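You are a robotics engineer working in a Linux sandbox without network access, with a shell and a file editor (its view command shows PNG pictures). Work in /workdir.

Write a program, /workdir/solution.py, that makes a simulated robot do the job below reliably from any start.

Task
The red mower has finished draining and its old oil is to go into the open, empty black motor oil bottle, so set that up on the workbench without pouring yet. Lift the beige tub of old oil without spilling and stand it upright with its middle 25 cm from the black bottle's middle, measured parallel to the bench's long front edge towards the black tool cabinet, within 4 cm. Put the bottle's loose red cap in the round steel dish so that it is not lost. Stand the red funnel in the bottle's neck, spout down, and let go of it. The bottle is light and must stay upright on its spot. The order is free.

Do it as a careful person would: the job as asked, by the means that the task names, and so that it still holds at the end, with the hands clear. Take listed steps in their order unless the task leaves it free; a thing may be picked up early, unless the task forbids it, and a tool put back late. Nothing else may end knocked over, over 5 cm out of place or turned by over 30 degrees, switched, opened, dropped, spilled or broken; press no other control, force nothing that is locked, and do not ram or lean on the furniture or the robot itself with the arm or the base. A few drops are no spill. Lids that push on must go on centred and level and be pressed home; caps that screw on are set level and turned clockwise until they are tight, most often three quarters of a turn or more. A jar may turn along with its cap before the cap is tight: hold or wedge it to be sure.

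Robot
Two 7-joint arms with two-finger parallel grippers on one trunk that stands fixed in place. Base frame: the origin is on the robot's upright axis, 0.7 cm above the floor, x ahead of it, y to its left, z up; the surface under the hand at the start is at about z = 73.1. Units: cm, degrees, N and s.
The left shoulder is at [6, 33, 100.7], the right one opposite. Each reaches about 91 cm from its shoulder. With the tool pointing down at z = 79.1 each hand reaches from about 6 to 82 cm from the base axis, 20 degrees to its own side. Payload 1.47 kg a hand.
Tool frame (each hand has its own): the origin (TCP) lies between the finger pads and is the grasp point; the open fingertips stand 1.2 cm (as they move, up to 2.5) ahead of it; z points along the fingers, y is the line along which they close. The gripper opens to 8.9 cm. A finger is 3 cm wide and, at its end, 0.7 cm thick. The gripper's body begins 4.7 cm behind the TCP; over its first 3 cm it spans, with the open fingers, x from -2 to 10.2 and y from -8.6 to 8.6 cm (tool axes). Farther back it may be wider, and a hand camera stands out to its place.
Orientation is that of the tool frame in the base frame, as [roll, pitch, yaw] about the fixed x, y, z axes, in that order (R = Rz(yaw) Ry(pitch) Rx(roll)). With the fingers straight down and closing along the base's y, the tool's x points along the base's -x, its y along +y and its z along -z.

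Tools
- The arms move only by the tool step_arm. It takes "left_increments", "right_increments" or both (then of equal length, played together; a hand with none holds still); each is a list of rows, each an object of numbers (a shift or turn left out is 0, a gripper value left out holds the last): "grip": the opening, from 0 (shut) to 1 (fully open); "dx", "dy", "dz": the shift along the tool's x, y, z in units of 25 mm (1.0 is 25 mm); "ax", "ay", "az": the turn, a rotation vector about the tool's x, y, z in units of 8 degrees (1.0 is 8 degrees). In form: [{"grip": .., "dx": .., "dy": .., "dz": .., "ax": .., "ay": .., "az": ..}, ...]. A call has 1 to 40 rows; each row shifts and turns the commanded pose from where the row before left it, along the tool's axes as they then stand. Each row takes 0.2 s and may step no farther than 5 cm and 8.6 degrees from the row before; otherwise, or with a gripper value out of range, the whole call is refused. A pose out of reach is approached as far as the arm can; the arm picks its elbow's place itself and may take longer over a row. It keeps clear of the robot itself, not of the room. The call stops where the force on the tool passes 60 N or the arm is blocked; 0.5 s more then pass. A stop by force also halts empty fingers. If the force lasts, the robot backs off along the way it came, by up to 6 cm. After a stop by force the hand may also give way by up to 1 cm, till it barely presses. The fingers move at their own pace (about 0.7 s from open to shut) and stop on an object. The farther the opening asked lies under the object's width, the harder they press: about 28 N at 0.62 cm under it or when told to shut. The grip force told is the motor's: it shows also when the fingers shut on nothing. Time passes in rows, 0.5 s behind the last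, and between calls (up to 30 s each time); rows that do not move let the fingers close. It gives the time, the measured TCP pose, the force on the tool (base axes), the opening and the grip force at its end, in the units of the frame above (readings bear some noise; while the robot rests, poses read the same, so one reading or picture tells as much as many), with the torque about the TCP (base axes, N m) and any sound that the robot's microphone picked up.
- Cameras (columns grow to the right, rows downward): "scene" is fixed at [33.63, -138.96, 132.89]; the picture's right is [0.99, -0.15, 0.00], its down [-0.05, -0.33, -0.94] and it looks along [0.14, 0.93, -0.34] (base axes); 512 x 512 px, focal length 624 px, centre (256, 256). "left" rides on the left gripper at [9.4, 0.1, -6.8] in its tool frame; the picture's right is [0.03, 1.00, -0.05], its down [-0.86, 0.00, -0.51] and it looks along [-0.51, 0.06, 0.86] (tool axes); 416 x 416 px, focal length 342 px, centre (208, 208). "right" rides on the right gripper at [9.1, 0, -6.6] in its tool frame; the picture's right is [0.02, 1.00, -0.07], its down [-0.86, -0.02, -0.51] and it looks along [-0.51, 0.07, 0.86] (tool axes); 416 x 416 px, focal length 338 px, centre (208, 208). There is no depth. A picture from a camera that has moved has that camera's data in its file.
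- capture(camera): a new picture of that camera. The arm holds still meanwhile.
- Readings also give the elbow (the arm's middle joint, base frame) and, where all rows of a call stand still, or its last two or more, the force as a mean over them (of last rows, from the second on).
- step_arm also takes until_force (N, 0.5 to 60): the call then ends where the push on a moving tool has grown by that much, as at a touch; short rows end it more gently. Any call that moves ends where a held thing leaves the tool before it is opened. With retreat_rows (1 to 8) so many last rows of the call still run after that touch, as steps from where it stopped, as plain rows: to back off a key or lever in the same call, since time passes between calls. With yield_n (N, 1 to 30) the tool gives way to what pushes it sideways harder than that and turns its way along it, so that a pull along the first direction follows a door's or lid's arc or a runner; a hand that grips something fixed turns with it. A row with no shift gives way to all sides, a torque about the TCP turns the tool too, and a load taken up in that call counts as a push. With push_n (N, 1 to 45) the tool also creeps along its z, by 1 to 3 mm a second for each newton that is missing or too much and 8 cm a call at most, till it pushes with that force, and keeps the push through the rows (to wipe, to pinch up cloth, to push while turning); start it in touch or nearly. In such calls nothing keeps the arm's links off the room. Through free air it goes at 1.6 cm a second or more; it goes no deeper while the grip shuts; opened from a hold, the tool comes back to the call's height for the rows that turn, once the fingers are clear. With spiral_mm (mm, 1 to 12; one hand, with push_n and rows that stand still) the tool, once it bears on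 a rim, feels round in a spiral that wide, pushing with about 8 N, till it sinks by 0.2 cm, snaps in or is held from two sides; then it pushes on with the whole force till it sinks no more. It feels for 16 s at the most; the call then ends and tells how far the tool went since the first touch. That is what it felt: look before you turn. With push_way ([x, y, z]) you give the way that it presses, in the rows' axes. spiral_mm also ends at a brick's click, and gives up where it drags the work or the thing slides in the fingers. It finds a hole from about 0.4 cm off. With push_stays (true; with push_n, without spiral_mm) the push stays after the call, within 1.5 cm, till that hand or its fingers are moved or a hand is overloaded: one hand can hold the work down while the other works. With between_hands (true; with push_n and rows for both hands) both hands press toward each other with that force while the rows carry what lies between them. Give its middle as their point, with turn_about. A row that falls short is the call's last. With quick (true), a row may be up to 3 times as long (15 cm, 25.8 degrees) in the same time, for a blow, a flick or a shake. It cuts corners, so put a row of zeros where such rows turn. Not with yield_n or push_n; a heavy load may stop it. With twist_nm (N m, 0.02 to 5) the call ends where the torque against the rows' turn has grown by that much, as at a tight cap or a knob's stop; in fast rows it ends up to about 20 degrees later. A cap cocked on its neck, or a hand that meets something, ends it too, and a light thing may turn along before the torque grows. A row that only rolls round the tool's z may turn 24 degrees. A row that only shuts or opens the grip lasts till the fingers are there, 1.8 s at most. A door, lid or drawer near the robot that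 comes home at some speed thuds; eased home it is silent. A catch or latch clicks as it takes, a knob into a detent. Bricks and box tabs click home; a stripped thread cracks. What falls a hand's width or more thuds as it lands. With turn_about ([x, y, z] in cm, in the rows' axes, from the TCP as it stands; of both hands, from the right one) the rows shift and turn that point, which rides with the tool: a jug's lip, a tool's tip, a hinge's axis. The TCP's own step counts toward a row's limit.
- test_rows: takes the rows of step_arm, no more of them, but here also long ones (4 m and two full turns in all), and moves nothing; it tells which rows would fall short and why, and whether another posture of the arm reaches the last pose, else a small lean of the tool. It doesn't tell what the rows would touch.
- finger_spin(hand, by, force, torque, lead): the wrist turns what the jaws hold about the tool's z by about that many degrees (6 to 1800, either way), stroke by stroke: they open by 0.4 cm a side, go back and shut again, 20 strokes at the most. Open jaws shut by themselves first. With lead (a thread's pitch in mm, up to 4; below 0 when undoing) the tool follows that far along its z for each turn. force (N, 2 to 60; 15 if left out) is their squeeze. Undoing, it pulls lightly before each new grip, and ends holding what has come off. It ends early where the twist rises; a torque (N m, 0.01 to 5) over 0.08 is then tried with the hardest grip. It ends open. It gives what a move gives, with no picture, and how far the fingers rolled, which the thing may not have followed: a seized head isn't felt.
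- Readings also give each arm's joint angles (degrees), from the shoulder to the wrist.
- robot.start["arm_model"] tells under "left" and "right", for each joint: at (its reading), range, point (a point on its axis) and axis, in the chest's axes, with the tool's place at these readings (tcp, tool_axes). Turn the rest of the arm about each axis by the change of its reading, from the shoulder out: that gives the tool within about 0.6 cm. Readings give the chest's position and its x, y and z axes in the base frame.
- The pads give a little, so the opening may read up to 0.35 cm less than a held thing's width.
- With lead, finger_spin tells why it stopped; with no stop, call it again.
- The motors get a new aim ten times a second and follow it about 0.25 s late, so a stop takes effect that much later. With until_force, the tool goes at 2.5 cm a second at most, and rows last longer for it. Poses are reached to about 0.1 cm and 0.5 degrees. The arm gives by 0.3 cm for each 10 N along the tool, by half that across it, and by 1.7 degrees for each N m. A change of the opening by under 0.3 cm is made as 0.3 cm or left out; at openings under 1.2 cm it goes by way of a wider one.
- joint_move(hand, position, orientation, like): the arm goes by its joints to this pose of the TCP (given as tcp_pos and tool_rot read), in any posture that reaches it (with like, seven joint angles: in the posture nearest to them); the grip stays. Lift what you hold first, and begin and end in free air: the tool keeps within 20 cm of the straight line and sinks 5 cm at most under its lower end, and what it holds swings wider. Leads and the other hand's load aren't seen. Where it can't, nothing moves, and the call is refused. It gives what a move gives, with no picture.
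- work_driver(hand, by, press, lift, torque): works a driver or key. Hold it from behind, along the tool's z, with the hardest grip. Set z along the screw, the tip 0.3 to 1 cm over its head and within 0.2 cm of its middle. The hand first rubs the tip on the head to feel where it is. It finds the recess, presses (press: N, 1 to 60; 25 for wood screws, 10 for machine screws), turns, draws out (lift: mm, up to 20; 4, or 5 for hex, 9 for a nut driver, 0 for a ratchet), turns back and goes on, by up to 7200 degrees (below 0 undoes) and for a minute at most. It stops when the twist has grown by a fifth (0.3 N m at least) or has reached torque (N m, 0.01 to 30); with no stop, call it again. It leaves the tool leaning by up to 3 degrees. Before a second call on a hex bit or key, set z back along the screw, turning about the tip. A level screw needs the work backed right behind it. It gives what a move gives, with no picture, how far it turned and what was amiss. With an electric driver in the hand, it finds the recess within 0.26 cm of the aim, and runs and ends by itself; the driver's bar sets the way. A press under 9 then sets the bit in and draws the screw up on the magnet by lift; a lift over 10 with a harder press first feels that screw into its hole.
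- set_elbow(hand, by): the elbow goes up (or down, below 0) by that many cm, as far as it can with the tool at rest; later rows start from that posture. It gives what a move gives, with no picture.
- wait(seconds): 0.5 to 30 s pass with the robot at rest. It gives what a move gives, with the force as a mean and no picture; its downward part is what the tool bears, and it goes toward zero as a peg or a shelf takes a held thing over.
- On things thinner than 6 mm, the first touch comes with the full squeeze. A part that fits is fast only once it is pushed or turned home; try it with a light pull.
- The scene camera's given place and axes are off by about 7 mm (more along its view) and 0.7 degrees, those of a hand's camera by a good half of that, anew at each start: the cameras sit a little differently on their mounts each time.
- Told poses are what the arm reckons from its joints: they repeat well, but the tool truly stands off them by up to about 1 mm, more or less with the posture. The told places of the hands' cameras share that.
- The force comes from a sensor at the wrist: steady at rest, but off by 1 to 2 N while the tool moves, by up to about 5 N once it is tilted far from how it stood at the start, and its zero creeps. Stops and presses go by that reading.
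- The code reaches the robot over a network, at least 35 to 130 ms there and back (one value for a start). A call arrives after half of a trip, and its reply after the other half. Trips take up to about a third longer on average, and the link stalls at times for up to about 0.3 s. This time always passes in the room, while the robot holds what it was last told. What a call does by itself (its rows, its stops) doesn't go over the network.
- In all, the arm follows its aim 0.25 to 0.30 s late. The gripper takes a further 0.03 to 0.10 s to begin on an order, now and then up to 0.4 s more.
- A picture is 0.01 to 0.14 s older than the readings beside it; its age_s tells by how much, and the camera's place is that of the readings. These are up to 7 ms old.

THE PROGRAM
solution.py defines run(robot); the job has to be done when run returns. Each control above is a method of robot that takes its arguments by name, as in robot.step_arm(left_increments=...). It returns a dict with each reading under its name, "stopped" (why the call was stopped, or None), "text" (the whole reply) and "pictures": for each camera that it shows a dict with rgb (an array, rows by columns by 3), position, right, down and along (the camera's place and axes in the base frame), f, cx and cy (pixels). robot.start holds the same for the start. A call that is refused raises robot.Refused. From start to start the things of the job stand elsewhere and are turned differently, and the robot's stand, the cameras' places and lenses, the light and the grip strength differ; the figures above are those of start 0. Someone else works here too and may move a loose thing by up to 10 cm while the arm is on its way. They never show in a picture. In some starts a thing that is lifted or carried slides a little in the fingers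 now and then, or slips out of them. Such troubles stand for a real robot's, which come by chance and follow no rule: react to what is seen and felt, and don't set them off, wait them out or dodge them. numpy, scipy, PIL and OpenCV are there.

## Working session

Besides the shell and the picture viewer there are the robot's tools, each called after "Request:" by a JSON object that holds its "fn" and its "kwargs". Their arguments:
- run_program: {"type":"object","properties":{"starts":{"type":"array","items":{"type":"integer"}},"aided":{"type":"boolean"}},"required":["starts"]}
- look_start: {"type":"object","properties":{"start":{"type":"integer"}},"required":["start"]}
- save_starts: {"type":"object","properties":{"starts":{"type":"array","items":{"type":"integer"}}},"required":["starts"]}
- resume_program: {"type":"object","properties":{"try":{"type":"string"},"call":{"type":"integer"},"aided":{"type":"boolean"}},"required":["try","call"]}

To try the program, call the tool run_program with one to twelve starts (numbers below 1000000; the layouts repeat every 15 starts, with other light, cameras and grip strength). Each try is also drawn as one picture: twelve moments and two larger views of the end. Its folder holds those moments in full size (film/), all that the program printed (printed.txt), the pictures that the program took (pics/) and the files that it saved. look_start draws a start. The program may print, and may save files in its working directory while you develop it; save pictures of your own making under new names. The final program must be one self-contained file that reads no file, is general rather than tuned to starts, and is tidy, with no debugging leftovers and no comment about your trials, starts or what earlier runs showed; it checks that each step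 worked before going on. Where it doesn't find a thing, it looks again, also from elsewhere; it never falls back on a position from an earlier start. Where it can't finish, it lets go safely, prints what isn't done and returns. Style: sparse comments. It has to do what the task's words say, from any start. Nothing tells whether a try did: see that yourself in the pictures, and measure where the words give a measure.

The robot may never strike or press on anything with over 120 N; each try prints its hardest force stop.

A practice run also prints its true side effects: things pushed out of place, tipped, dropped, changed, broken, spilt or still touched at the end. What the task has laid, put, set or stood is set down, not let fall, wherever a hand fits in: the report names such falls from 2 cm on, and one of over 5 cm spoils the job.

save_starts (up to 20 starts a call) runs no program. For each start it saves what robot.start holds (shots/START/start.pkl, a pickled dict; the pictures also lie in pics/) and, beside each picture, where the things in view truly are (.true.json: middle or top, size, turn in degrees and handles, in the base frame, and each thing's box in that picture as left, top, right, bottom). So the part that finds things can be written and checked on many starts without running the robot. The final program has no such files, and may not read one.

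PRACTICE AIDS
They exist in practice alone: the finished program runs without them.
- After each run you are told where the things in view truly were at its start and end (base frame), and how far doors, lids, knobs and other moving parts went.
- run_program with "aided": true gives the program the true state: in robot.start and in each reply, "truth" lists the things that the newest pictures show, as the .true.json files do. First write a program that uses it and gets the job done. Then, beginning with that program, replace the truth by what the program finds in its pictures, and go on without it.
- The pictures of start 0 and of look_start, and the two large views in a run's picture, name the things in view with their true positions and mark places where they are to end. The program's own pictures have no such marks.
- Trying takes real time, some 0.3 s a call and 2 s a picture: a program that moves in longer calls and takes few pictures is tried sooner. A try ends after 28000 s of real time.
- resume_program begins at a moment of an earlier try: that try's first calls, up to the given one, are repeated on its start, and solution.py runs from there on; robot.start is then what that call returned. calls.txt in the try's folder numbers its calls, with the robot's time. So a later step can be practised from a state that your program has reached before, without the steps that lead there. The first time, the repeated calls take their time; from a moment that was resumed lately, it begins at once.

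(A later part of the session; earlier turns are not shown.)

View /workdir/my/a.png

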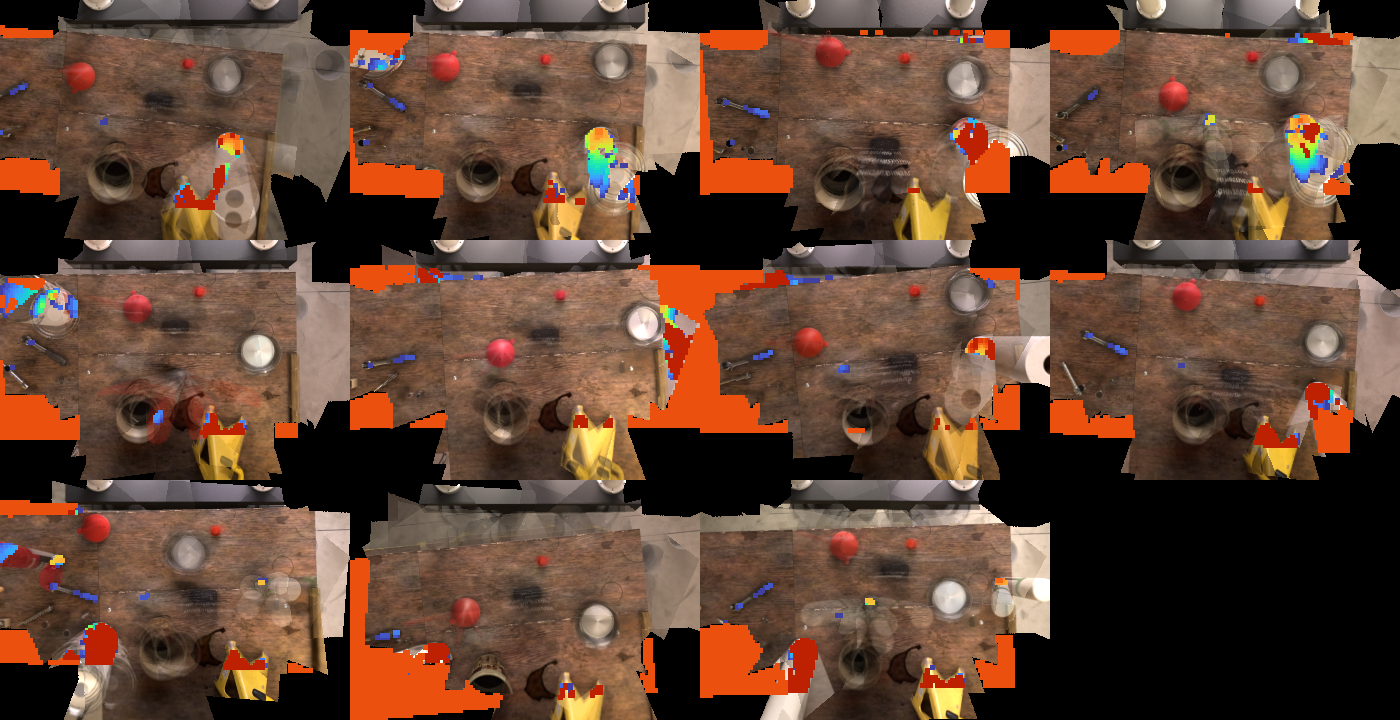

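```bash
cd /workdir && ls && ls dev && wc -l dev/*.py && cat dev/a_core.py
```

```text
dev
my
pics
runs
shots
solution.py
start0
a_core.py
b_view.py
c_find.py
d_room.py
mont.py
off.py
t1.py
t2.py
t3.py
t4.py
t5.py
t6.py
t7.py
x_bot.py
x_chain.py
x_exp1.py
x_exp2.py
  159 dev/a_core.py
  209 dev/b_view.py
  373 dev/c_find.py
   71 dev/d_room.py
   12 dev/mont.py
   20 dev/off.py
   23 dev/t1.py
    6 dev/t2.py
   18 dev/t3.py
   14 dev/t4.py
   32 dev/t5.py
   22 dev/t6.py
   15 dev/t7.py
   78 dev/x_bot.py
   40 dev/x_chain.py
   31 dev/x_exp1.py
  150 dev/x_exp2.py
 1273 total
from functools import cached_property
from itertools import combinations, product

import cv2
import numpy as np
from scipy import ndimage, optimize
from scipy.spatial.distance import cdist
from scipy.spatial.transform import Rotation

UP = np.array([0.0, 0.0, 1.0])
HANDS = ("left", "right")
SIDE = {"left": 1.0, "right": -1.0}
WOOD = np.array([1.0, 0.73, 0.57])
AREA = np.array([[8.0, -72.0], [104.0, 68.0]])
FULL_OPENING = 8.9

# The tipped mower overhangs the bench beyond this distance from the front edge and above this height.
MOWER_DEPTH, MOWER_HEIGHT = 54.0, 27.0

# Tool position, yaw and lean for the first look round; each hand's last pose is also where it parks.
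SURVEY = {
    "right": (((30, -14, 125), 0, -3), ((54, -12, 119), -3, 5), ((50, -22, 121), -65, 0), ((46, -26, 122), 180, -10),
              ((50, -40, 122), 98, 3), ((40, -46, 124), 38, 5)),
    "left": (((30, 4, 125), 0, -3), ((48, 4, 120), 0, 8), ((42, 28, 124), 25, 0), ((46, 24, 122), 95, -5),
             ((48, 16, 122), 180, -10), ((52, 24, 122), 305, 12), ((42, 46, 124), 275, 0)),
}


class Failed(Exception):
    pass


class Slipped(Failed):
    pass


# ---------------------------------------------------------------- geometry

def unit(v):
    v = np.asarray(v, float)
    return v / np.linalg.norm(v, axis=-1, keepdims=True)


def turn(axis, degrees):
    return Rotation.from_rotvec(unit(axis) * np.radians(degrees)).as_matrix()


def rotvec(matrix):
    return cv2.Rodrigues(np.ascontiguousarray(matrix))[0].ravel()


def matrix(vector):
    return cv2.Rodrigues(np.asarray(vector, float))[0]


def heading(degrees):
    return np.array([np.cos(np.radians(degrees)), np.sin(np.radians(degrees)), 0.0])


def downward(yaw=0.0, lean=0.0):
    """Tool axes with the fingers down, then leaning towards the heading yaw."""
    return turn(UP, yaw) @ turn([0, -1, 0], lean) @ np.diag([-1.0, 1.0, -1.0])


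def frame(z, y):
    z = unit(z)
    y = unit(y - z * (z @ y))
    return np.column_stack([np.cross(y, z), y, z])


def across(axis):
    u = unit(np.cross(axis, UP if abs(axis[2]) < 0.9 else [1.0, 0, 0]))
    return u, np.cross(axis, u)


def swing(a, b):
    """Rotation vector of the shortest turn from direction a to direction b."""
    n = np.cross(a, b)
    return n / (np.linalg.norm(n) + 1e-12) * np.arctan2(np.linalg.norm(n), a @ b)


def angle(a, b):
    return np.degrees(np.arccos(np.clip(unit(a) @ unit(b), -1, 1)))


def bearing(v):
    return np.degrees(np.arctan2(v[1], v[0]))


def route(poses, step=4.0, swivel=8.0, gentle=False):
    """The pose after each row along straight legs, the first pose included."""
    out = [poses[0]]
    for (p0, r0), (p1, r1) in zip(poses, poses[1:]):
        w = rotvec(r1 @ r0.T)
        count = max(np.linalg.norm(p1 - p0) / step, np.degrees(np.linalg.norm(w)) / swivel, 0.1)
        if gentle:
            shares = (1 - np.cos(np.linspace(0, np.pi, int(count * 1.6) + 4))) / 2
        else:
            shares = np.linspace(0, 1, int(np.ceil(count)) + 1)
        out += [(p0 + (p1 - p0) * s, matrix(w * s) @ r0) for s in shares[1:]]
    return out


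def as_rows(poses):
    rows = []
    for (p0, r0), (p1, r1) in zip(poses, poses[1:]):
        values = np.r_[r0.T @ (p1 - p0) / 2.5, np.degrees(rotvec(r0.T @ r1)) / 8]
        rows.append(dict(zip(("dx", "dy", "dz", "ax", "ay", "az"), map(float, values))))
    return rows


class Chain:
    """Kinematics of one arm."""

    def __init__(self, start, hand):
        model = start["arm_model"][hand]
        origin, axes = np.array(start["chest position"]), np.array(start["chest axes"])
        self.side = SIDE[hand]
        self.zero = np.array(model["at"])
        self.low, self.high = np.array(model["range"]).T + [[6], [-6]]
        self.points = origin + np.array(model["point"]) @ axes
        self.axes = unit(np.array(model["axis"]) @ axes)
        self.tcp = origin + np.array(model["tcp"]) @ axes
        self.tool = Rotation.from_matrix((np.array(model["tool_axes"]) @ axes).T).as_matrix()
        self.shoulder = self.points[0]

    def forward(self, q):
        rot, shift = np.eye(3), np.zeros(3)
        points, axes = np.empty((7, 3)), np.empty((7, 3))
        for i, change in enumerate(np.radians(q - self.zero)):
            points[i], axes[i] = rot @ self.points[i] + shift, rot @ self.axes[i]
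            rot = rot @ matrix(self.axes[i] * change)
            shift = points[i] - rot @ self.points[i]
        return rot @ self.tcp + shift, rot @ self.tool, points, axes

    def solve(self, pos, rot, q):
        """Joint angles near q that reach the pose, or None."""
        weights = np.array([1, 1, 0.25, 1, 1, 1, 1])
        for _ in range(40):
            p, r, points, axes = self.forward(q)
            error = np.r_[(pos - p) / 30, rotvec(rot @ r.T)]
            if np.abs(error).max() < 2e-3:
                return q
            jac = np.vstack([np.cross(axes, p - points).T / 30, axes.T]) * weights
            step = weights * (jac.T @ np.linalg.solve(jac @ jac.T + 1e-3 * np.eye(6), error))
            step *= min(1.0, 0.5 / (np.abs(step).max() + 1e-9))
            q = np.clip(q + np.degrees(step), self.low, self.high)
        return None

    def posture(self, pos, rot):
        """Elbow-up joint angles for a pose, or None."""
        base = bearing(pos - 25 * rot[:, 2] - self.shoulder)
        yaw = bearing(-matrix(swing(rot[:, 2], -UP)) @ rot[:, 0])
        roll = self.side * ((yaw - base) % 360 - 180)
        for last in (roll, -roll)[:1 + (abs(roll) > 110)]:
            q = self.solve(pos, rot, np.array([-self.side * base, -10, 0, 110, 0, 70, last]))
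            if q is not None and q[3] > 28 and abs(q[2]) < 45:
                return q
        return None
```

```bash
cd /workdir && cat dev/b_view.py
```

```text
# ---------------------------------------------------------------- pictures

def fingertip(opening):
    """How far the fingertips stand ahead of the TCP."""
    return 2.5 - 1.3 * (opening / 8.9) ** 2.5


def corners(xs, ys, zs):
    return np.array([[x, y, z] for x in xs for y in ys for z in zs], float)


def sample(image, uv, outside=0):
    flat = uv.reshape(-1, 2).astype(np.float32)
    grid = np.pad(flat, ((0, -len(flat) % 1024), (0, 0))).reshape(-1, 1024, 2)
    out = cv2.remap(image, grid, None, cv2.INTER_LINEAR, borderValue=(outside,) * 4)
    return out.reshape((-1,) + image.shape[2:])[:len(flat)].reshape(uv.shape[:-1] + image.shape[2:])


def ramp(value, none, full):
    return np.clip((value - none) / (full - none), 0, 1)


class Camera:
    """Corrections to a hand camera's told place and to its colours."""

    def __init__(self, hand):
        self.hand, self.mount, self.gain = hand, np.zeros(6), np.ones(3, np.float32)


class View:
    def __init__(self, picture, camera, pose, opening):
        self.camera, self.hand, self.pose = camera, camera.hand, pose
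        self.rgb = np.asarray(picture["rgb"]).astype(np.float32)
        self.told_place = np.array(picture["position"], float)
        self.told_axes = np.column_stack([picture[k] for k in ("right", "down", "along")])
        self.f, self.centre = picture["f"], np.array([picture["cx"], picture["cy"]]) - 0.5
        self.clear = np.zeros(self.rgb.shape[:2], np.float32)
        self.clear[2:-2, 2:-2] = 1
        half, tip = opening / 2, fingertip(opening)
        for side in (-1, 1):
            finger = np.vstack([corners((-1.9, 1.9), (half - 0.3, half + 2.0), (tip + 0.3,)),
                                corners((-1.9, 2.2), (half - 0.3, half + 4.0), (-3.0,))]) * [1, side, 1]
            self.fill(self.clear, pose[0] + finger @ pose[1].T, 0)

    def placed(self, mount=None):
        mount = self.camera.mount if mount is None else mount
        return self.told_place + self.told_axes @ mount[:3], self.told_axes @ matrix(mount[3:])

    def project(self, points):
        place, axes = self.placed()
        local = (points - place) @ axes
        depth = local[..., 2:]
        return np.where(depth > 1, self.f * local[..., :2] / np.maximum(depth, 1) + self.centre, -1e4)

    def onto(self, uv, z, mount=None):
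        """Where the rays through these pixels meet the level plane at z."""
        place, axes = self.placed(mount)
        rays = np.concatenate([(uv - self.centre) / self.f, np.ones_like(uv[..., :1])], -1) @ axes.T
        return place + rays * (z - place[2]) / rays[..., 2:]

    def sees(self, points):
        return sample(self.clear, self.project(points)) > 0.99

    def fill(self, image, points, value):
        uv = self.project(points)
        uv = uv[(np.abs(uv) < 9e3).all(-1)]
        if len(uv) > 2:
            cv2.fillConvexPoly(image, cv2.convexHull(np.round(uv).astype(np.int32)), value)

    @cached_property
    def grey(self):
        return blur(self.rgb.mean(-1), 0.8)

    @cached_property
    def colour(self):
        return blur(self.rgb, 0.8) * self.camera.gain

    @cached_property
    def tint(self):
        """Shortfall of green and of blue against red."""
        r, g, b = np.moveaxis(self.colour, -1, 0)
        return (r - g) / (r + 12), (r - b) / (r + 12)

    @cached_property
    def red(self):
        green, blue = self.tint
        return ramp(green - 0.7 * np.maximum(blue - green, 0), 0.2, 0.48)

    @cached_property
    def wood(self):
        green, blue = (blur(t, 1.0) for t in self.tint)
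        return ramp(blue, 0.16, 0.26) * ramp(green, 0.1, 0.16) * ramp(green, 0.42, 0.35) * ramp(blue - green, 0.34, 0.27)

    @cached_property
    def neutral(self):
        green, blue = self.tint
        return ramp(np.abs(blue), 0.28, 0.16) * ramp(np.abs(green), 0.2, 0.13)

    @cached_property
    def beige(self):
        green, blue = self.tint
        return 0.6 * np.log(self.grey + 10) - 3 * np.abs(green - 0.1) - np.abs(blue - 0.27)

    @cached_property
    def gloom(self):
        return -np.log(self.grey + 6)

    @cached_property
    def pale(self):
        green, blue = self.tint
        return ramp(self.beige - np.median(self.beige), 0.1, 0.35) * ramp(blue, 0.08, 0.16) * ramp(green, 0.22, 0.17)

    @cached_property
    def dark(self):
        return ramp(self.grey, 85, 55) * (1 - self.wood * ramp(self.grey, 20, 35))

    @cached_property
    def black(self):
        return ramp(self.grey, 85, 55) * self.neutral

    @cached_property
    def bare(self):
        """Wood, clean or stained with oil."""
        green, blue = (blur(t, 1.5) for t in self.tint)
        stain = (self.grey < 42) & (green > 0.14) & (green < 0.55) & (blue > 0.2)
        return cv2.erode(((self.wood > 0.5) | stain).astype(np.float32), None)


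def level_grid(z, cell, low=AREA[0], high=AREA[1]):
    x, y = np.meshgrid(np.arange(low[0], high[0], cell), np.arange(low[1], high[1], cell), indexing="ij")
    return np.stack([x, y, np.full_like(x, z, dtype=float)], -1)


def blur(image, sigma):
    return cv2.GaussianBlur(image.astype(np.float32), (0, 0), sigma)


def grain(view, grid, fine):
    """The picture's contrast-normalised texture laid onto a grid, and where it is valid."""
    uv = view.project(grid)
    flat = sample(np.log(view.grey + 8), uv)
    detail = blur(flat, fine) - blur(flat, 3)
    valid = cv2.erode((sample(view.clear, uv) > 0.99).astype(np.uint8), np.ones((9, 9), np.uint8))
    detail *= valid
    return detail / np.sqrt(blur(detail ** 2, 4) + 1e-4), valid


def rough_height(views):
    heights, scores = np.arange(64.0, 86.0, 0.75), []
    for z in heights:
        layers = np.array([grain(v, level_grid(z, 0.7), 1.0)[0] for v in views])
        scores.append((layers.sum(0) ** 2 - (layers ** 2).sum(0)).sum())
    return heights[np.argmax(scores)]


def match_grain(views, z, reach):
    """Pixels of pairs of views that show the same spot of the bench top."""
    cell, half = 0.2, 14
    grid = level_grid(z, cell)
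    layers = [grain(v, grid, 0.8) for v in views]
    span = half + reach
    matches = []
    for i, j in combinations(range(len(views)), 2):
        (a, seen_a), (b, seen_b) = layers[i], layers[j]
        both = cv2.erode(seen_a & seen_b, np.ones((2 * span + 1,) * 2, np.uint8), borderValue=0)
        spots = np.argwhere(both[::22, ::22]) * 22
        pairs = []
        for r, c in spots[::1 + len(spots) // 60]:
            score = cv2.matchTemplate(b[r - span:r + span + 1, c - span:c + span + 1],
                                      a[r - half:r + half + 1, c - half:c + half + 1], cv2.TM_CCOEFF_NORMED)
            m, n = np.unravel_index(score.argmax(), score.shape)
            if score[m, n] > 0.6 and 0 < m < 2 * reach and 0 < n < 2 * reach:
                shift = np.array([m + peak_offset(*score[m - 1:m + 2, n]), n + peak_offset(*score[m, n - 1:n + 2])])
                pairs.append((grid[r, c], grid[r, c] + np.r_[(shift - reach) * cell, 0]))
        if len(pairs) > 3:
            pairs = np.array(pairs)
            matches.append((views[i], views[i].project(pairs[:, 0]), views[j], views[j].project(pairs[:, 1])))
    return matches


def peak_offset(before, at, after):
    return np.clip(0.5 * (after - before) / np.maximum(2 * at - before - after, 1e-6), -0.5, 0.5)


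def calibrate(views, cameras):
    """Adjusts the cameras' mounts till all views agree on the wood grain; gives the bench's height."""
    x = np.r_[np.zeros(12), rough_height(views)]
    spread = np.tile([0.3, 0.3, 0.6, 0.006, 0.006, 0.006], 2)

    def errors(x):
        mount = dict(zip(HANDS, (x[:6], x[6:12])))
        gaps = np.concatenate([(a.onto(p, x[12], mount[a.hand]) - b.onto(q, x[12], mount[b.hand]))[:, :2].ravel()
                               for a, p, b, q in matches])
        return np.r_[gaps / np.sqrt(1 + (gaps / slack) ** 2) / 0.2, x[:12] / spread]

    for reach, slack in ((13, 0.8), (4, 0.2)):
        matches = match_grain(views, x[12], reach)
        if len(matches) < 5:
            raise Failed("the bench top was not found")
        x = optimize.least_squares(errors, x, x_scale=np.r_[spread, 0.3], max_nfev=20, ftol=1e-4).x
        cameras["left"].mount, cameras["right"].mount = x[:6], x[6:12]
    for hand in HANDS:
        wood = np.vstack([sample(view.rgb, uv) for a, p, b, q in matches for view, uv in ((a, p), (b, q))
                          if view.hand == hand])
        gain = WOOD / np.median(wood / (wood.sum(1, keepdims=True) + 1), 0)
        cameras[hand].gain = (gain / gain.mean()).astype(np.float32)
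    return x[12]
```

```bash
cd /workdir && cat dev/c_find.py
```

```text
# ---------------------------------------------------------------- round things

class Solid:
    """A body of revolution, described by (radius, height) rings about its axis.

    pieces are the convex parts whose outline shows in the feature image, cover is a generous hull,
    and balls are rings of spheres (radius, height, size, count) that stand for it in clearance checks.
    """

    pieces, cover, balls, feature, contrast = (), (), (), "red", 0.3

    def __init__(self, origin, axis=UP, scale=1.0):
        self.origin, self.axis, self.scale = np.array(origin, float), unit(axis), scale
        self.support = 0.0

    def at(self, origin, axis=None):
        return type(self)(origin, self.axis if axis is None else axis, self.scale)

    def carried(self, pose):
        return self.at(pose[0] + pose[1] @ self.origin, pose[1] @ self.axis)

    def relative(self, pose):
        return self.at(pose[1].T @ (self.origin - pose[0]), pose[1].T @ self.axis)

    def along(self, height):
        return self.origin + self.axis * height * self.scale

    def rings(self, piece, count=36):
        u, v = across(self.axis)
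        t = np.linspace(0, 2 * np.pi, count, endpoint=False)[:, None]
        return np.vstack([self.along(h) + r * self.scale * (u * np.cos(t) + v * np.sin(t)) for r, h in piece])

    def spheres(self):
        return np.vstack([np.c_[self.rings(((r, h),), count), np.full(count, size * self.scale)]
                          for r, h, size, count in self.balls])

    def outline(self, view):
        """Points on the silhouette with their outward normals in the picture."""
        hulls = []
        for piece in self.pieces:
            points = self.rings(piece)
            uv = view.project(points).astype(np.float32)
            if np.abs(uv).max() > 5e3:
                return np.zeros((0, 3)), np.zeros((0, 2))
            order = cv2.convexHull(uv, returnPoints=False).ravel()
            hulls.append((points[order], uv[order]))
        found = []
        for points, uv in hulls:
            edges = np.roll(uv, -1, 0) - uv
            ends = np.r_[0, np.cumsum(np.linalg.norm(edges, axis=1))]
            places = np.interp(np.linspace(0, ends[-1], 48, endpoint=False), ends, np.arange(len(ends)))
            i, share = places.astype(int), (places % 1)[:, None]
            spots = points[i] + share * (np.roll(points, -1, 0) - points)[i]
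            keep = [all(other is uv or cv2.pointPolygonTest(other, tuple(p), True) < -2 for _, other in hulls)
                    for p in view.project(spots)]
            found.append((spots[keep], unit(edges[i, ::-1] * [1, -1] + 1e-9)[keep]))
        return tuple(np.vstack(part) for part in zip(*found))

    def edges(self, view, reach):
        """For visible outline points: how far out, in cm, the picture's edge lies (nan for none)."""
        points, normals = self.outline(view)
        seen = view.sees(points) if len(points) else []
        points, normals = points[seen], normals[seen]
        if len(points) < 8:
            return None
        px = view.f / np.linalg.norm(points - view.placed()[0], axis=1)
        span = int(max(4, reach * px.mean()))
        steps = np.arange(-span - 3, span + 4)
        uv = view.project(points)[:, None] + normals[:, None] * steps[:, None]
        line = sample(getattr(view, self.feature), uv)
        line[sample(view.clear, uv) < 0.99] = np.nan
        drop = np.nan_to_num((line[:, :-4] + line[:, 1:-3] - line[:, 3:-1] - line[:, 4:]) / 2)
        best = 1 + np.argmax(drop[:, 1:-1] * (1 - 0.5 * (steps[3:-3] / span) ** 2), axis=1)
        before, peak, after = (drop[np.arange(len(best)), best + k] for k in (-1, 0, 1))
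        gap = steps[best + 2] + peak_offset(before, peak, after) - 0.4
        return points, normals / px[:, None], np.where(peak > self.contrast, gap / px, np.nan)

    def fitted(self, views, freedom, reaches=(1.5, 1.0, 0.6, 0.3)):
        """Fits the outline to the views; freedom is the expected error in x, y, z, tilt and scale."""
        spread = np.array(freedom[:4] + freedom[3:]) + 1e-6
        u, v = across(self.axis)

        def model(x):
            x = x * spread
            return type(self)(self.origin + x[:3], self.axis + x[3] * u + x[4] * v, self.scale + x[5])

        x, new = np.zeros(6), model(np.zeros(6))
        for reach in reaches:
            jac, gaps = [], []
            for view in views:
                found = new.edges(view, reach)
                if found is not None:
                    points, normals, gap = found
                    arm = points - new.origin
                    motions = [*np.eye(3), np.cross(v, arm), np.cross(-u, arm), arm]
                    jac.append(np.column_stack([((view.project(points + 1e-3 * m) - view.project(points))
                                                 * normals).sum(1) * 1e3 for m in motions]))
                    gaps.append(gap)
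            if not gaps:
                return new
            jac, gaps = np.vstack(jac) * spread, np.concatenate(gaps)
            good = np.isfinite(gaps)
            jac, gaps, step = jac[good], gaps[good], np.zeros(6)
            for soft in (1.0, 0.5, 0.25, 0.25):
                weight = 30 / (1 + ((gaps - jac @ step) / (soft * reach)) ** 2) ** 2
                step = np.linalg.solve((jac.T * weight) @ jac + np.eye(6), (jac.T * weight) @ gaps - x)
            x = x + step
            new = model(x)
        new.support = np.sum(np.abs(gaps - jac @ step) < 0.22) / max(len(good), 24)
        return new


class Funnel(Solid):
    """The origin is the middle of the mouth; the axis runs to the spout."""

    radius, length, slope = 5.6, 12.15, 36.0
    pieces = (((5.6, 0), (5.6, 0.65), (0.8, 7.0)), ((0.8, 7.0), (0.57, 12.15)))
    cover = ((8.3, -0.5), (7.0, 2.0), (1.3, 12.8))
    balls = ((4.7, 0.7, 1.1, 14), (2.2, 3.0, 1.5, 6), (0, 5.2, 1.8, 1), (0, 7.6, 1, 1), (0, 9.5, 1, 1), (0, 11.3, 1, 1))

    @property
    def tip(self):
        return self.along(self.length)

    def lying(self, middle, yaw):
        dip = np.arctan2(5.6 - 0.8, 12.15 - 0.65)
        axis = heading(yaw) * np.cos(dip) - UP * np.sin(dip)
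        return self.at(middle + (UP * (5.6 * np.cos(dip) + 0.65 * np.sin(dip)) - 2.5 * heading(yaw)) * self.scale, axis)

    def tab(self, views):
        """The direction in which the tab stands out from the rim, or None if it is hidden."""
        ring = self.rings(((6.6, 0.1),), 72)
        red, count = np.zeros(72), np.zeros(72)
        for view in views:
            free = view.clear.copy()
            for piece in self.pieces:
                view.fill(free, self.rings([(r + 0.3, h) for r, h in piece]), 0)
            uv = view.project(ring)
            seen = sample(free, uv) > 0.99
            red += seen * sample(view.red, uv)
            count += seen
        share = ndimage.uniform_filter1d(red / np.maximum(count, 1), 3, mode="wrap")
        return unit(ring[share.argmax()] - self.along(0.1)) if share.max() > 0.5 else None


class Cap(Solid):
    """The origin is its middle."""

    radius, height = 1.92, 2.1
    pieces = (((1.92, -1.05), (1.92, 1.05)),)
    cover = ((2.7, -1.5), (2.7, 1.6))
    balls = ((0.95, 0, 1.05, 6),)


class Tub(Solid):
    """The origin is the middle of the rim."""

    radius, wall, height = 7.5, 6.7, 8.7
    pieces, feature, contrast = (((7.5, -1.0), (7.5, 0)),), "beige", 0.12
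    cover = ((8.3, 0.5), (7.4, -8.7))
    balls = ((5.9, -1.4, 1.7, 18), (5.0, -4.2, 2.0, 12), (4.7, -6.7, 2.0, 12))


class Dish(Solid):
    """The origin is the middle of the rim."""

    radius, height, floor = 7.2, 4.1, 1.4
    cover = ((8.4, 0.5), (7.8, -4.1))
    balls = ((6.7, -0.8, 0.9, 30), (6.0, -2.8, 1.1, 20))


class Neck(Solid):
    """The bottle's open mouth."""

    radius, height = 1.52, 20.55
    pieces, feature, contrast = (((1.52, 0),),), "gloom", 0.2


def bottle_spheres(neck, broad):
    body = [np.r_[neck.along(-h) + broad * side * neck.scale, 3.2 * neck.scale]
            for h in np.arange(6.0, 19, 2.4) for side in (-3.1, 0, 3.1)]
    return np.array(body + [np.r_[neck.along(-0.5), 2.0], np.r_[neck.along(-3.5), 3.0]])


# ---------------------------------------------------------------- finding things

def agreement(views, feature, grid, quorum=2.0):
    """Mean of a feature over the views that see each point, lessened where too few do."""
    total, count = np.zeros((2,) + grid.shape[:-1], np.float32)
    for view in views:
        uv = view.project(grid)
        seen = sample(view.clear, uv)
        total += seen * sample(getattr(view, feature), uv)
        count += seen
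    return total / np.maximum(count, min(quorum, 0.5 + len(views) / 4))


def band_mean(image, inner, outer, cell):
    n = int(outer / cell) + 1
    r = np.hypot(*np.mgrid[-n:n + 1, -n:n + 1]) * cell
    kernel = ((r >= inner) & (r <= outer)).astype(np.float32)
    return cv2.filter2D(image, -1, kernel / kernel.sum())


def ring_scores(views, grid, radii, cell):
    """How well the views agree on a circular edge in the grid's plane about each point, for each radius."""
    field, count = np.zeros(grid.shape[:2], complex), np.zeros(grid.shape[:2])
    for view in views:
        uv = view.project(grid)
        seen = cv2.erode(sample(view.clear, uv), np.ones((5, 5), np.uint8)) > 0.99
        gx, gy = np.gradient(blur(sample(view.gloom, uv), 0.6))
        field += seen * (gx + 1j * gy) ** 2 / (gx ** 2 + gy ** 2 + 0.08 ** 2)
        count += seen
    field /= np.maximum(count, min(3, len(views)))
    n = int(max(radii) / cell) + 4
    x, y = np.mgrid[-n:n + 1, -n:n + 1] * cell
    scores = []
    for radius in radii:
        weight = np.exp(-0.5 * ((np.hypot(x, y) - radius) / cell) ** 2)
        kernel = weight / weight.sum() * np.exp(2j * np.arctan2(y, x))
        scores.append(cv2.filter2D(field.real, -1, kernel.real) + cv2.filter2D(field.imag, -1, kernel.imag))
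    return np.array(scores)


def peaks(score, grid, least, most):
    spots = np.argwhere((score == ndimage.maximum_filter(score, 9)) & (score > least))
    return [grid[tuple(s)] for s in sorted(spots, key=lambda s: -score[tuple(s)])[:most]]


class Bench:
    """The bench top's height, front edge and left end."""

    def __init__(self, views, z):
        self.z = z
        grid = level_grid(z, 0.4)
        x, y = grid[..., 0], grid[..., 1]
        layers = [(v.placed()[0], sample(v.wood, v.project(grid)), cv2.erode(v.sees(grid).astype(np.uint8), None, iterations=3))
                  for v in views]

        def rise(way):
            """Where the wood begins along this way, in the views that look outwards over the edge."""
            total, count = np.zeros((2,) + x.shape)
            for place, wood, seen in layers:
                seen = seen * ((place - grid) @ way > 2)
                gx, gy = np.gradient(blur(wood, 0.8))
                total += seen * (gx * way[0] + gy * way[1])
                count += seen
            return total / np.maximum(count, 1)

        def line(step, part, yaw):
            bins = np.round((grid[part] @ heading(yaw) + 200) / 0.4).astype(int)
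            mean = np.bincount(bins, step[part]) / np.maximum(np.bincount(bins), 0.9 * np.bincount(bins).max())
            return mean.max(), yaw, mean.argmax() * 0.4 - 200

        step, part = rise(heading(0)), (x < 50) & (np.abs(y + 5) < 40)
        quality, yaw, self.front = max(line(step, part, yaw) for yaw in np.arange(-25, 25, 0.25))
        if quality < 0.08:
            raise Failed("the bench's front edge was not found")
        self.inward, self.rightward = heading(yaw), heading(yaw - 90)
        quality, _, end = line(rise(self.rightward), np.abs(self.depth(grid) - 17) < 15, yaw - 90)
        self.end = end if quality > 0.1 else -AREA[1, 1]

    def depth(self, points):
        return points @ self.inward - self.front

    def holds(self, points, margin=0.0):
        return (np.abs(self.depth(points) - 33) < 33 - margin) & (points @ self.rightward > self.end + margin)

    def grid(self, height, cell, near=None, span=26.0):
        if near is None:
            return level_grid(self.z + height, cell)
        return level_grid(self.z + height, cell, near[:2] - span, near[:2] + span)


def best_supported(things, least):
    return max((t for t in things if t.support >= least), key=lambda t: t.support, default=None)


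def find_funnel(views, bench, known=None, near=None):
    grid = bench.grid(3.5, 0.5, near)
    score = blur(agreement(views, "red", grid), 5) * bench.holds(grid)
    model = known or Funnel(np.zeros(3), UP, 1.02)
    sizing = 0.0 if known else 0.04
    found = []
    for spot in peaks(score, grid, 0.35, 4):
        foot = spot - 3.5 * UP
        seeing = [v for v in views if v.sees(spot)]
        guesses = [model.at(foot, UP)] + [model.lying(foot, yaw) for yaw in range(0, 360, 30)]
        for guess in guesses:
            found.append(guess.fitted(seeing, (2, 2, 0.02, 0.0 if guess is guesses[0] else 0.01, 0), (2.5, 1.5))
                         .fitted(seeing, (1, 1, 0.05, 0.0 if guess is guesses[0] else 0.1, sizing), (2.5, 1.5, 0.8, 0.4)))
            if found[-1].support > 0.9:
                break
    return best_supported([f for f in found if 0.88 < f.scale < 1.16], 0.7)


def find_cap(views, bench, known=None, near=None, floor=0.0):
    grid = bench.grid(floor + 1.4, 0.4, near)
    red = agreement(views, "red", grid)
    score = (band_mean(red, 0, 1.7, 0.4) - 1.5 * band_mean(red, 3.5, 5, 0.4)) * bench.holds(grid, -1)
    model = known or Cap(np.zeros(3), UP, 1.02)
    sizing = 0.0 if known else 0.04
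    found = []
    for spot in peaks(score, grid, 0.25, 4):
        seeing = [v for v in views if v.sees(spot)]
        flat = model.at(spot + UP * (Cap.height / 2 * model.scale - 1.4), UP)
        found.append(flat.fitted(seeing, (2, 2, 0.02, 0, sizing), (1.2, 0.6, 0.3)))
        if found[-1].support < 0.97:
            found += [model.at(spot + UP * (Cap.radius * model.scale - 1.4), heading(yaw))
                      .fitted(seeing, (2, 2, 0.02, 0.1, 0), (1.2, 0.6, 0.3)) for yaw in range(0, 180, 30)]
    return best_supported([c for c in found if 0.85 < c.scale < 1.2], 0.7)


def find_tub(views, bench, known=None, near=None):
    scale = known.scale if known else 1.02
    grid = bench.grid(Tub.height * scale, 0.3, near)
    rim = agreement(views, "pale", grid)
    oil = band_mean(agreement(views, "dark", grid - 2.5 * UP), 0, 3, 0.3)
    score = (band_mean(rim, 6.2 * scale, 7.4 * scale, 0.3) - band_mean(rim, 8.6 * scale, 10 * scale, 0.3))
    freedom = (1, 1, 0.02, 0, 0) if known else (1, 1, 0.4, 0, 0.05)
    found = [Tub(spot, UP, scale).fitted([v for v in views if v.sees(spot)], freedom)
             for spot in peaks(score * ramp(oil, 0.1, 0.4) * bench.holds(grid, 3), grid, 0.15, 3)]
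    return best_supported([t for t in found if 0.85 < t.scale < 1.2], 0.55)


def find_dish(views, bench, known=None, near=None):
    steel = band_mean(agreement(views, "neutral", bench.grid(2.5, 0.3, near)), 0, 5.5, 0.3)
    found = []
    for scale in [known.scale] if known else (0.95, 1.01, 1.07):
        grid = bench.grid(Dish.height * scale, 0.3, near)
        rings = ring_scores(views, grid, Dish.radius * scale + np.array([-0.5, -0.1]), 0.3).max(0)
        score = rings * ramp(steel, 0.2, 0.6) * bench.holds(grid, 3)
        found.append(Dish(grid[np.unravel_index(score.argmax(), score.shape)], UP, scale))
        found[-1].support = score.max()
    return best_supported(found, 0.22)


def find_neck(views, bench, known=None, near=None):
    grid = bench.grid(0, 0.5, near)
    body = np.min([band_mean(agreement(views, "black", grid + UP * h), 0, r, 0.5)
                   for h, r in ((2, 2.5), (15, 2.5), (18.5, 1.5))], axis=0)
    heights = [known.origin[2] - bench.z] if known else np.arange(18.8, 23.6, 0.3)
    freedom = (0.5, 0.5, 0.03, 0, 0) if known else (0.5, 0.5, 0.5, 0, 0.01)
    found = []
    for spot in peaks(blur(body, 2) * bench.holds(grid, 2), grid, 0.3, 3):
        seeing = [v for v in views if v.sees(spot + UP * Neck.height)]
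        best = (0.0, None)
        for height in heights if seeing else ():
            patch = bench.grid(height, 0.15, spot, 7)
            dark = ramp(band_mean(agreement(seeing, "grey", patch, 0.5), 0, 1.1, 0.15), 45, 10)
            score = ring_scores(seeing, patch, [Neck.radius * height / Neck.height], 0.15)[0] * dark
            if score.max() > best[0]:
                best = score.max(), Neck(patch[np.unravel_index(score.argmax(), score.shape)], UP, height / Neck.height)
        if best[0] > 0.1:
            found.append(best[1].fitted(seeing, freedom, (0.5, 0.3, 0.2)))
    return best_supported(found, 0.6)


def broad_side(views, neck):
    """The level direction in which the flat bottle is widest."""
    def wood_seen(way):
        ends = np.array([neck.along(-h) + side * way for h in range(7, 20, 2) for side in (-5, -4, 4, 5)])
        return agreement(views, "wood", ends).mean()
    return min(map(heading, range(0, 180, 10)), key=wood_seen)


def find_seated_funnel(views, bench, known, neck):
    grid = bench.grid(neck.origin[2] - bench.z + 5, 0.5, neck.origin, 16)
    spots = [neck.origin + 5 * UP] + peaks(blur(agreement(views, "red", grid), 5), grid, 0.35, 2)
    found = [known.at(spot + 2.6 * UP, -UP).fitted(views, (1.5, 1.5, 0.6, 0.15, 0), (2, 1.5, 1, 0.6, 0.3)) for spot in spots]
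    return best_supported([f for f in found if f.tip[2] < neck.origin[2] - 2 and angle(f.axis, -UP) < 25], 0.5)
```

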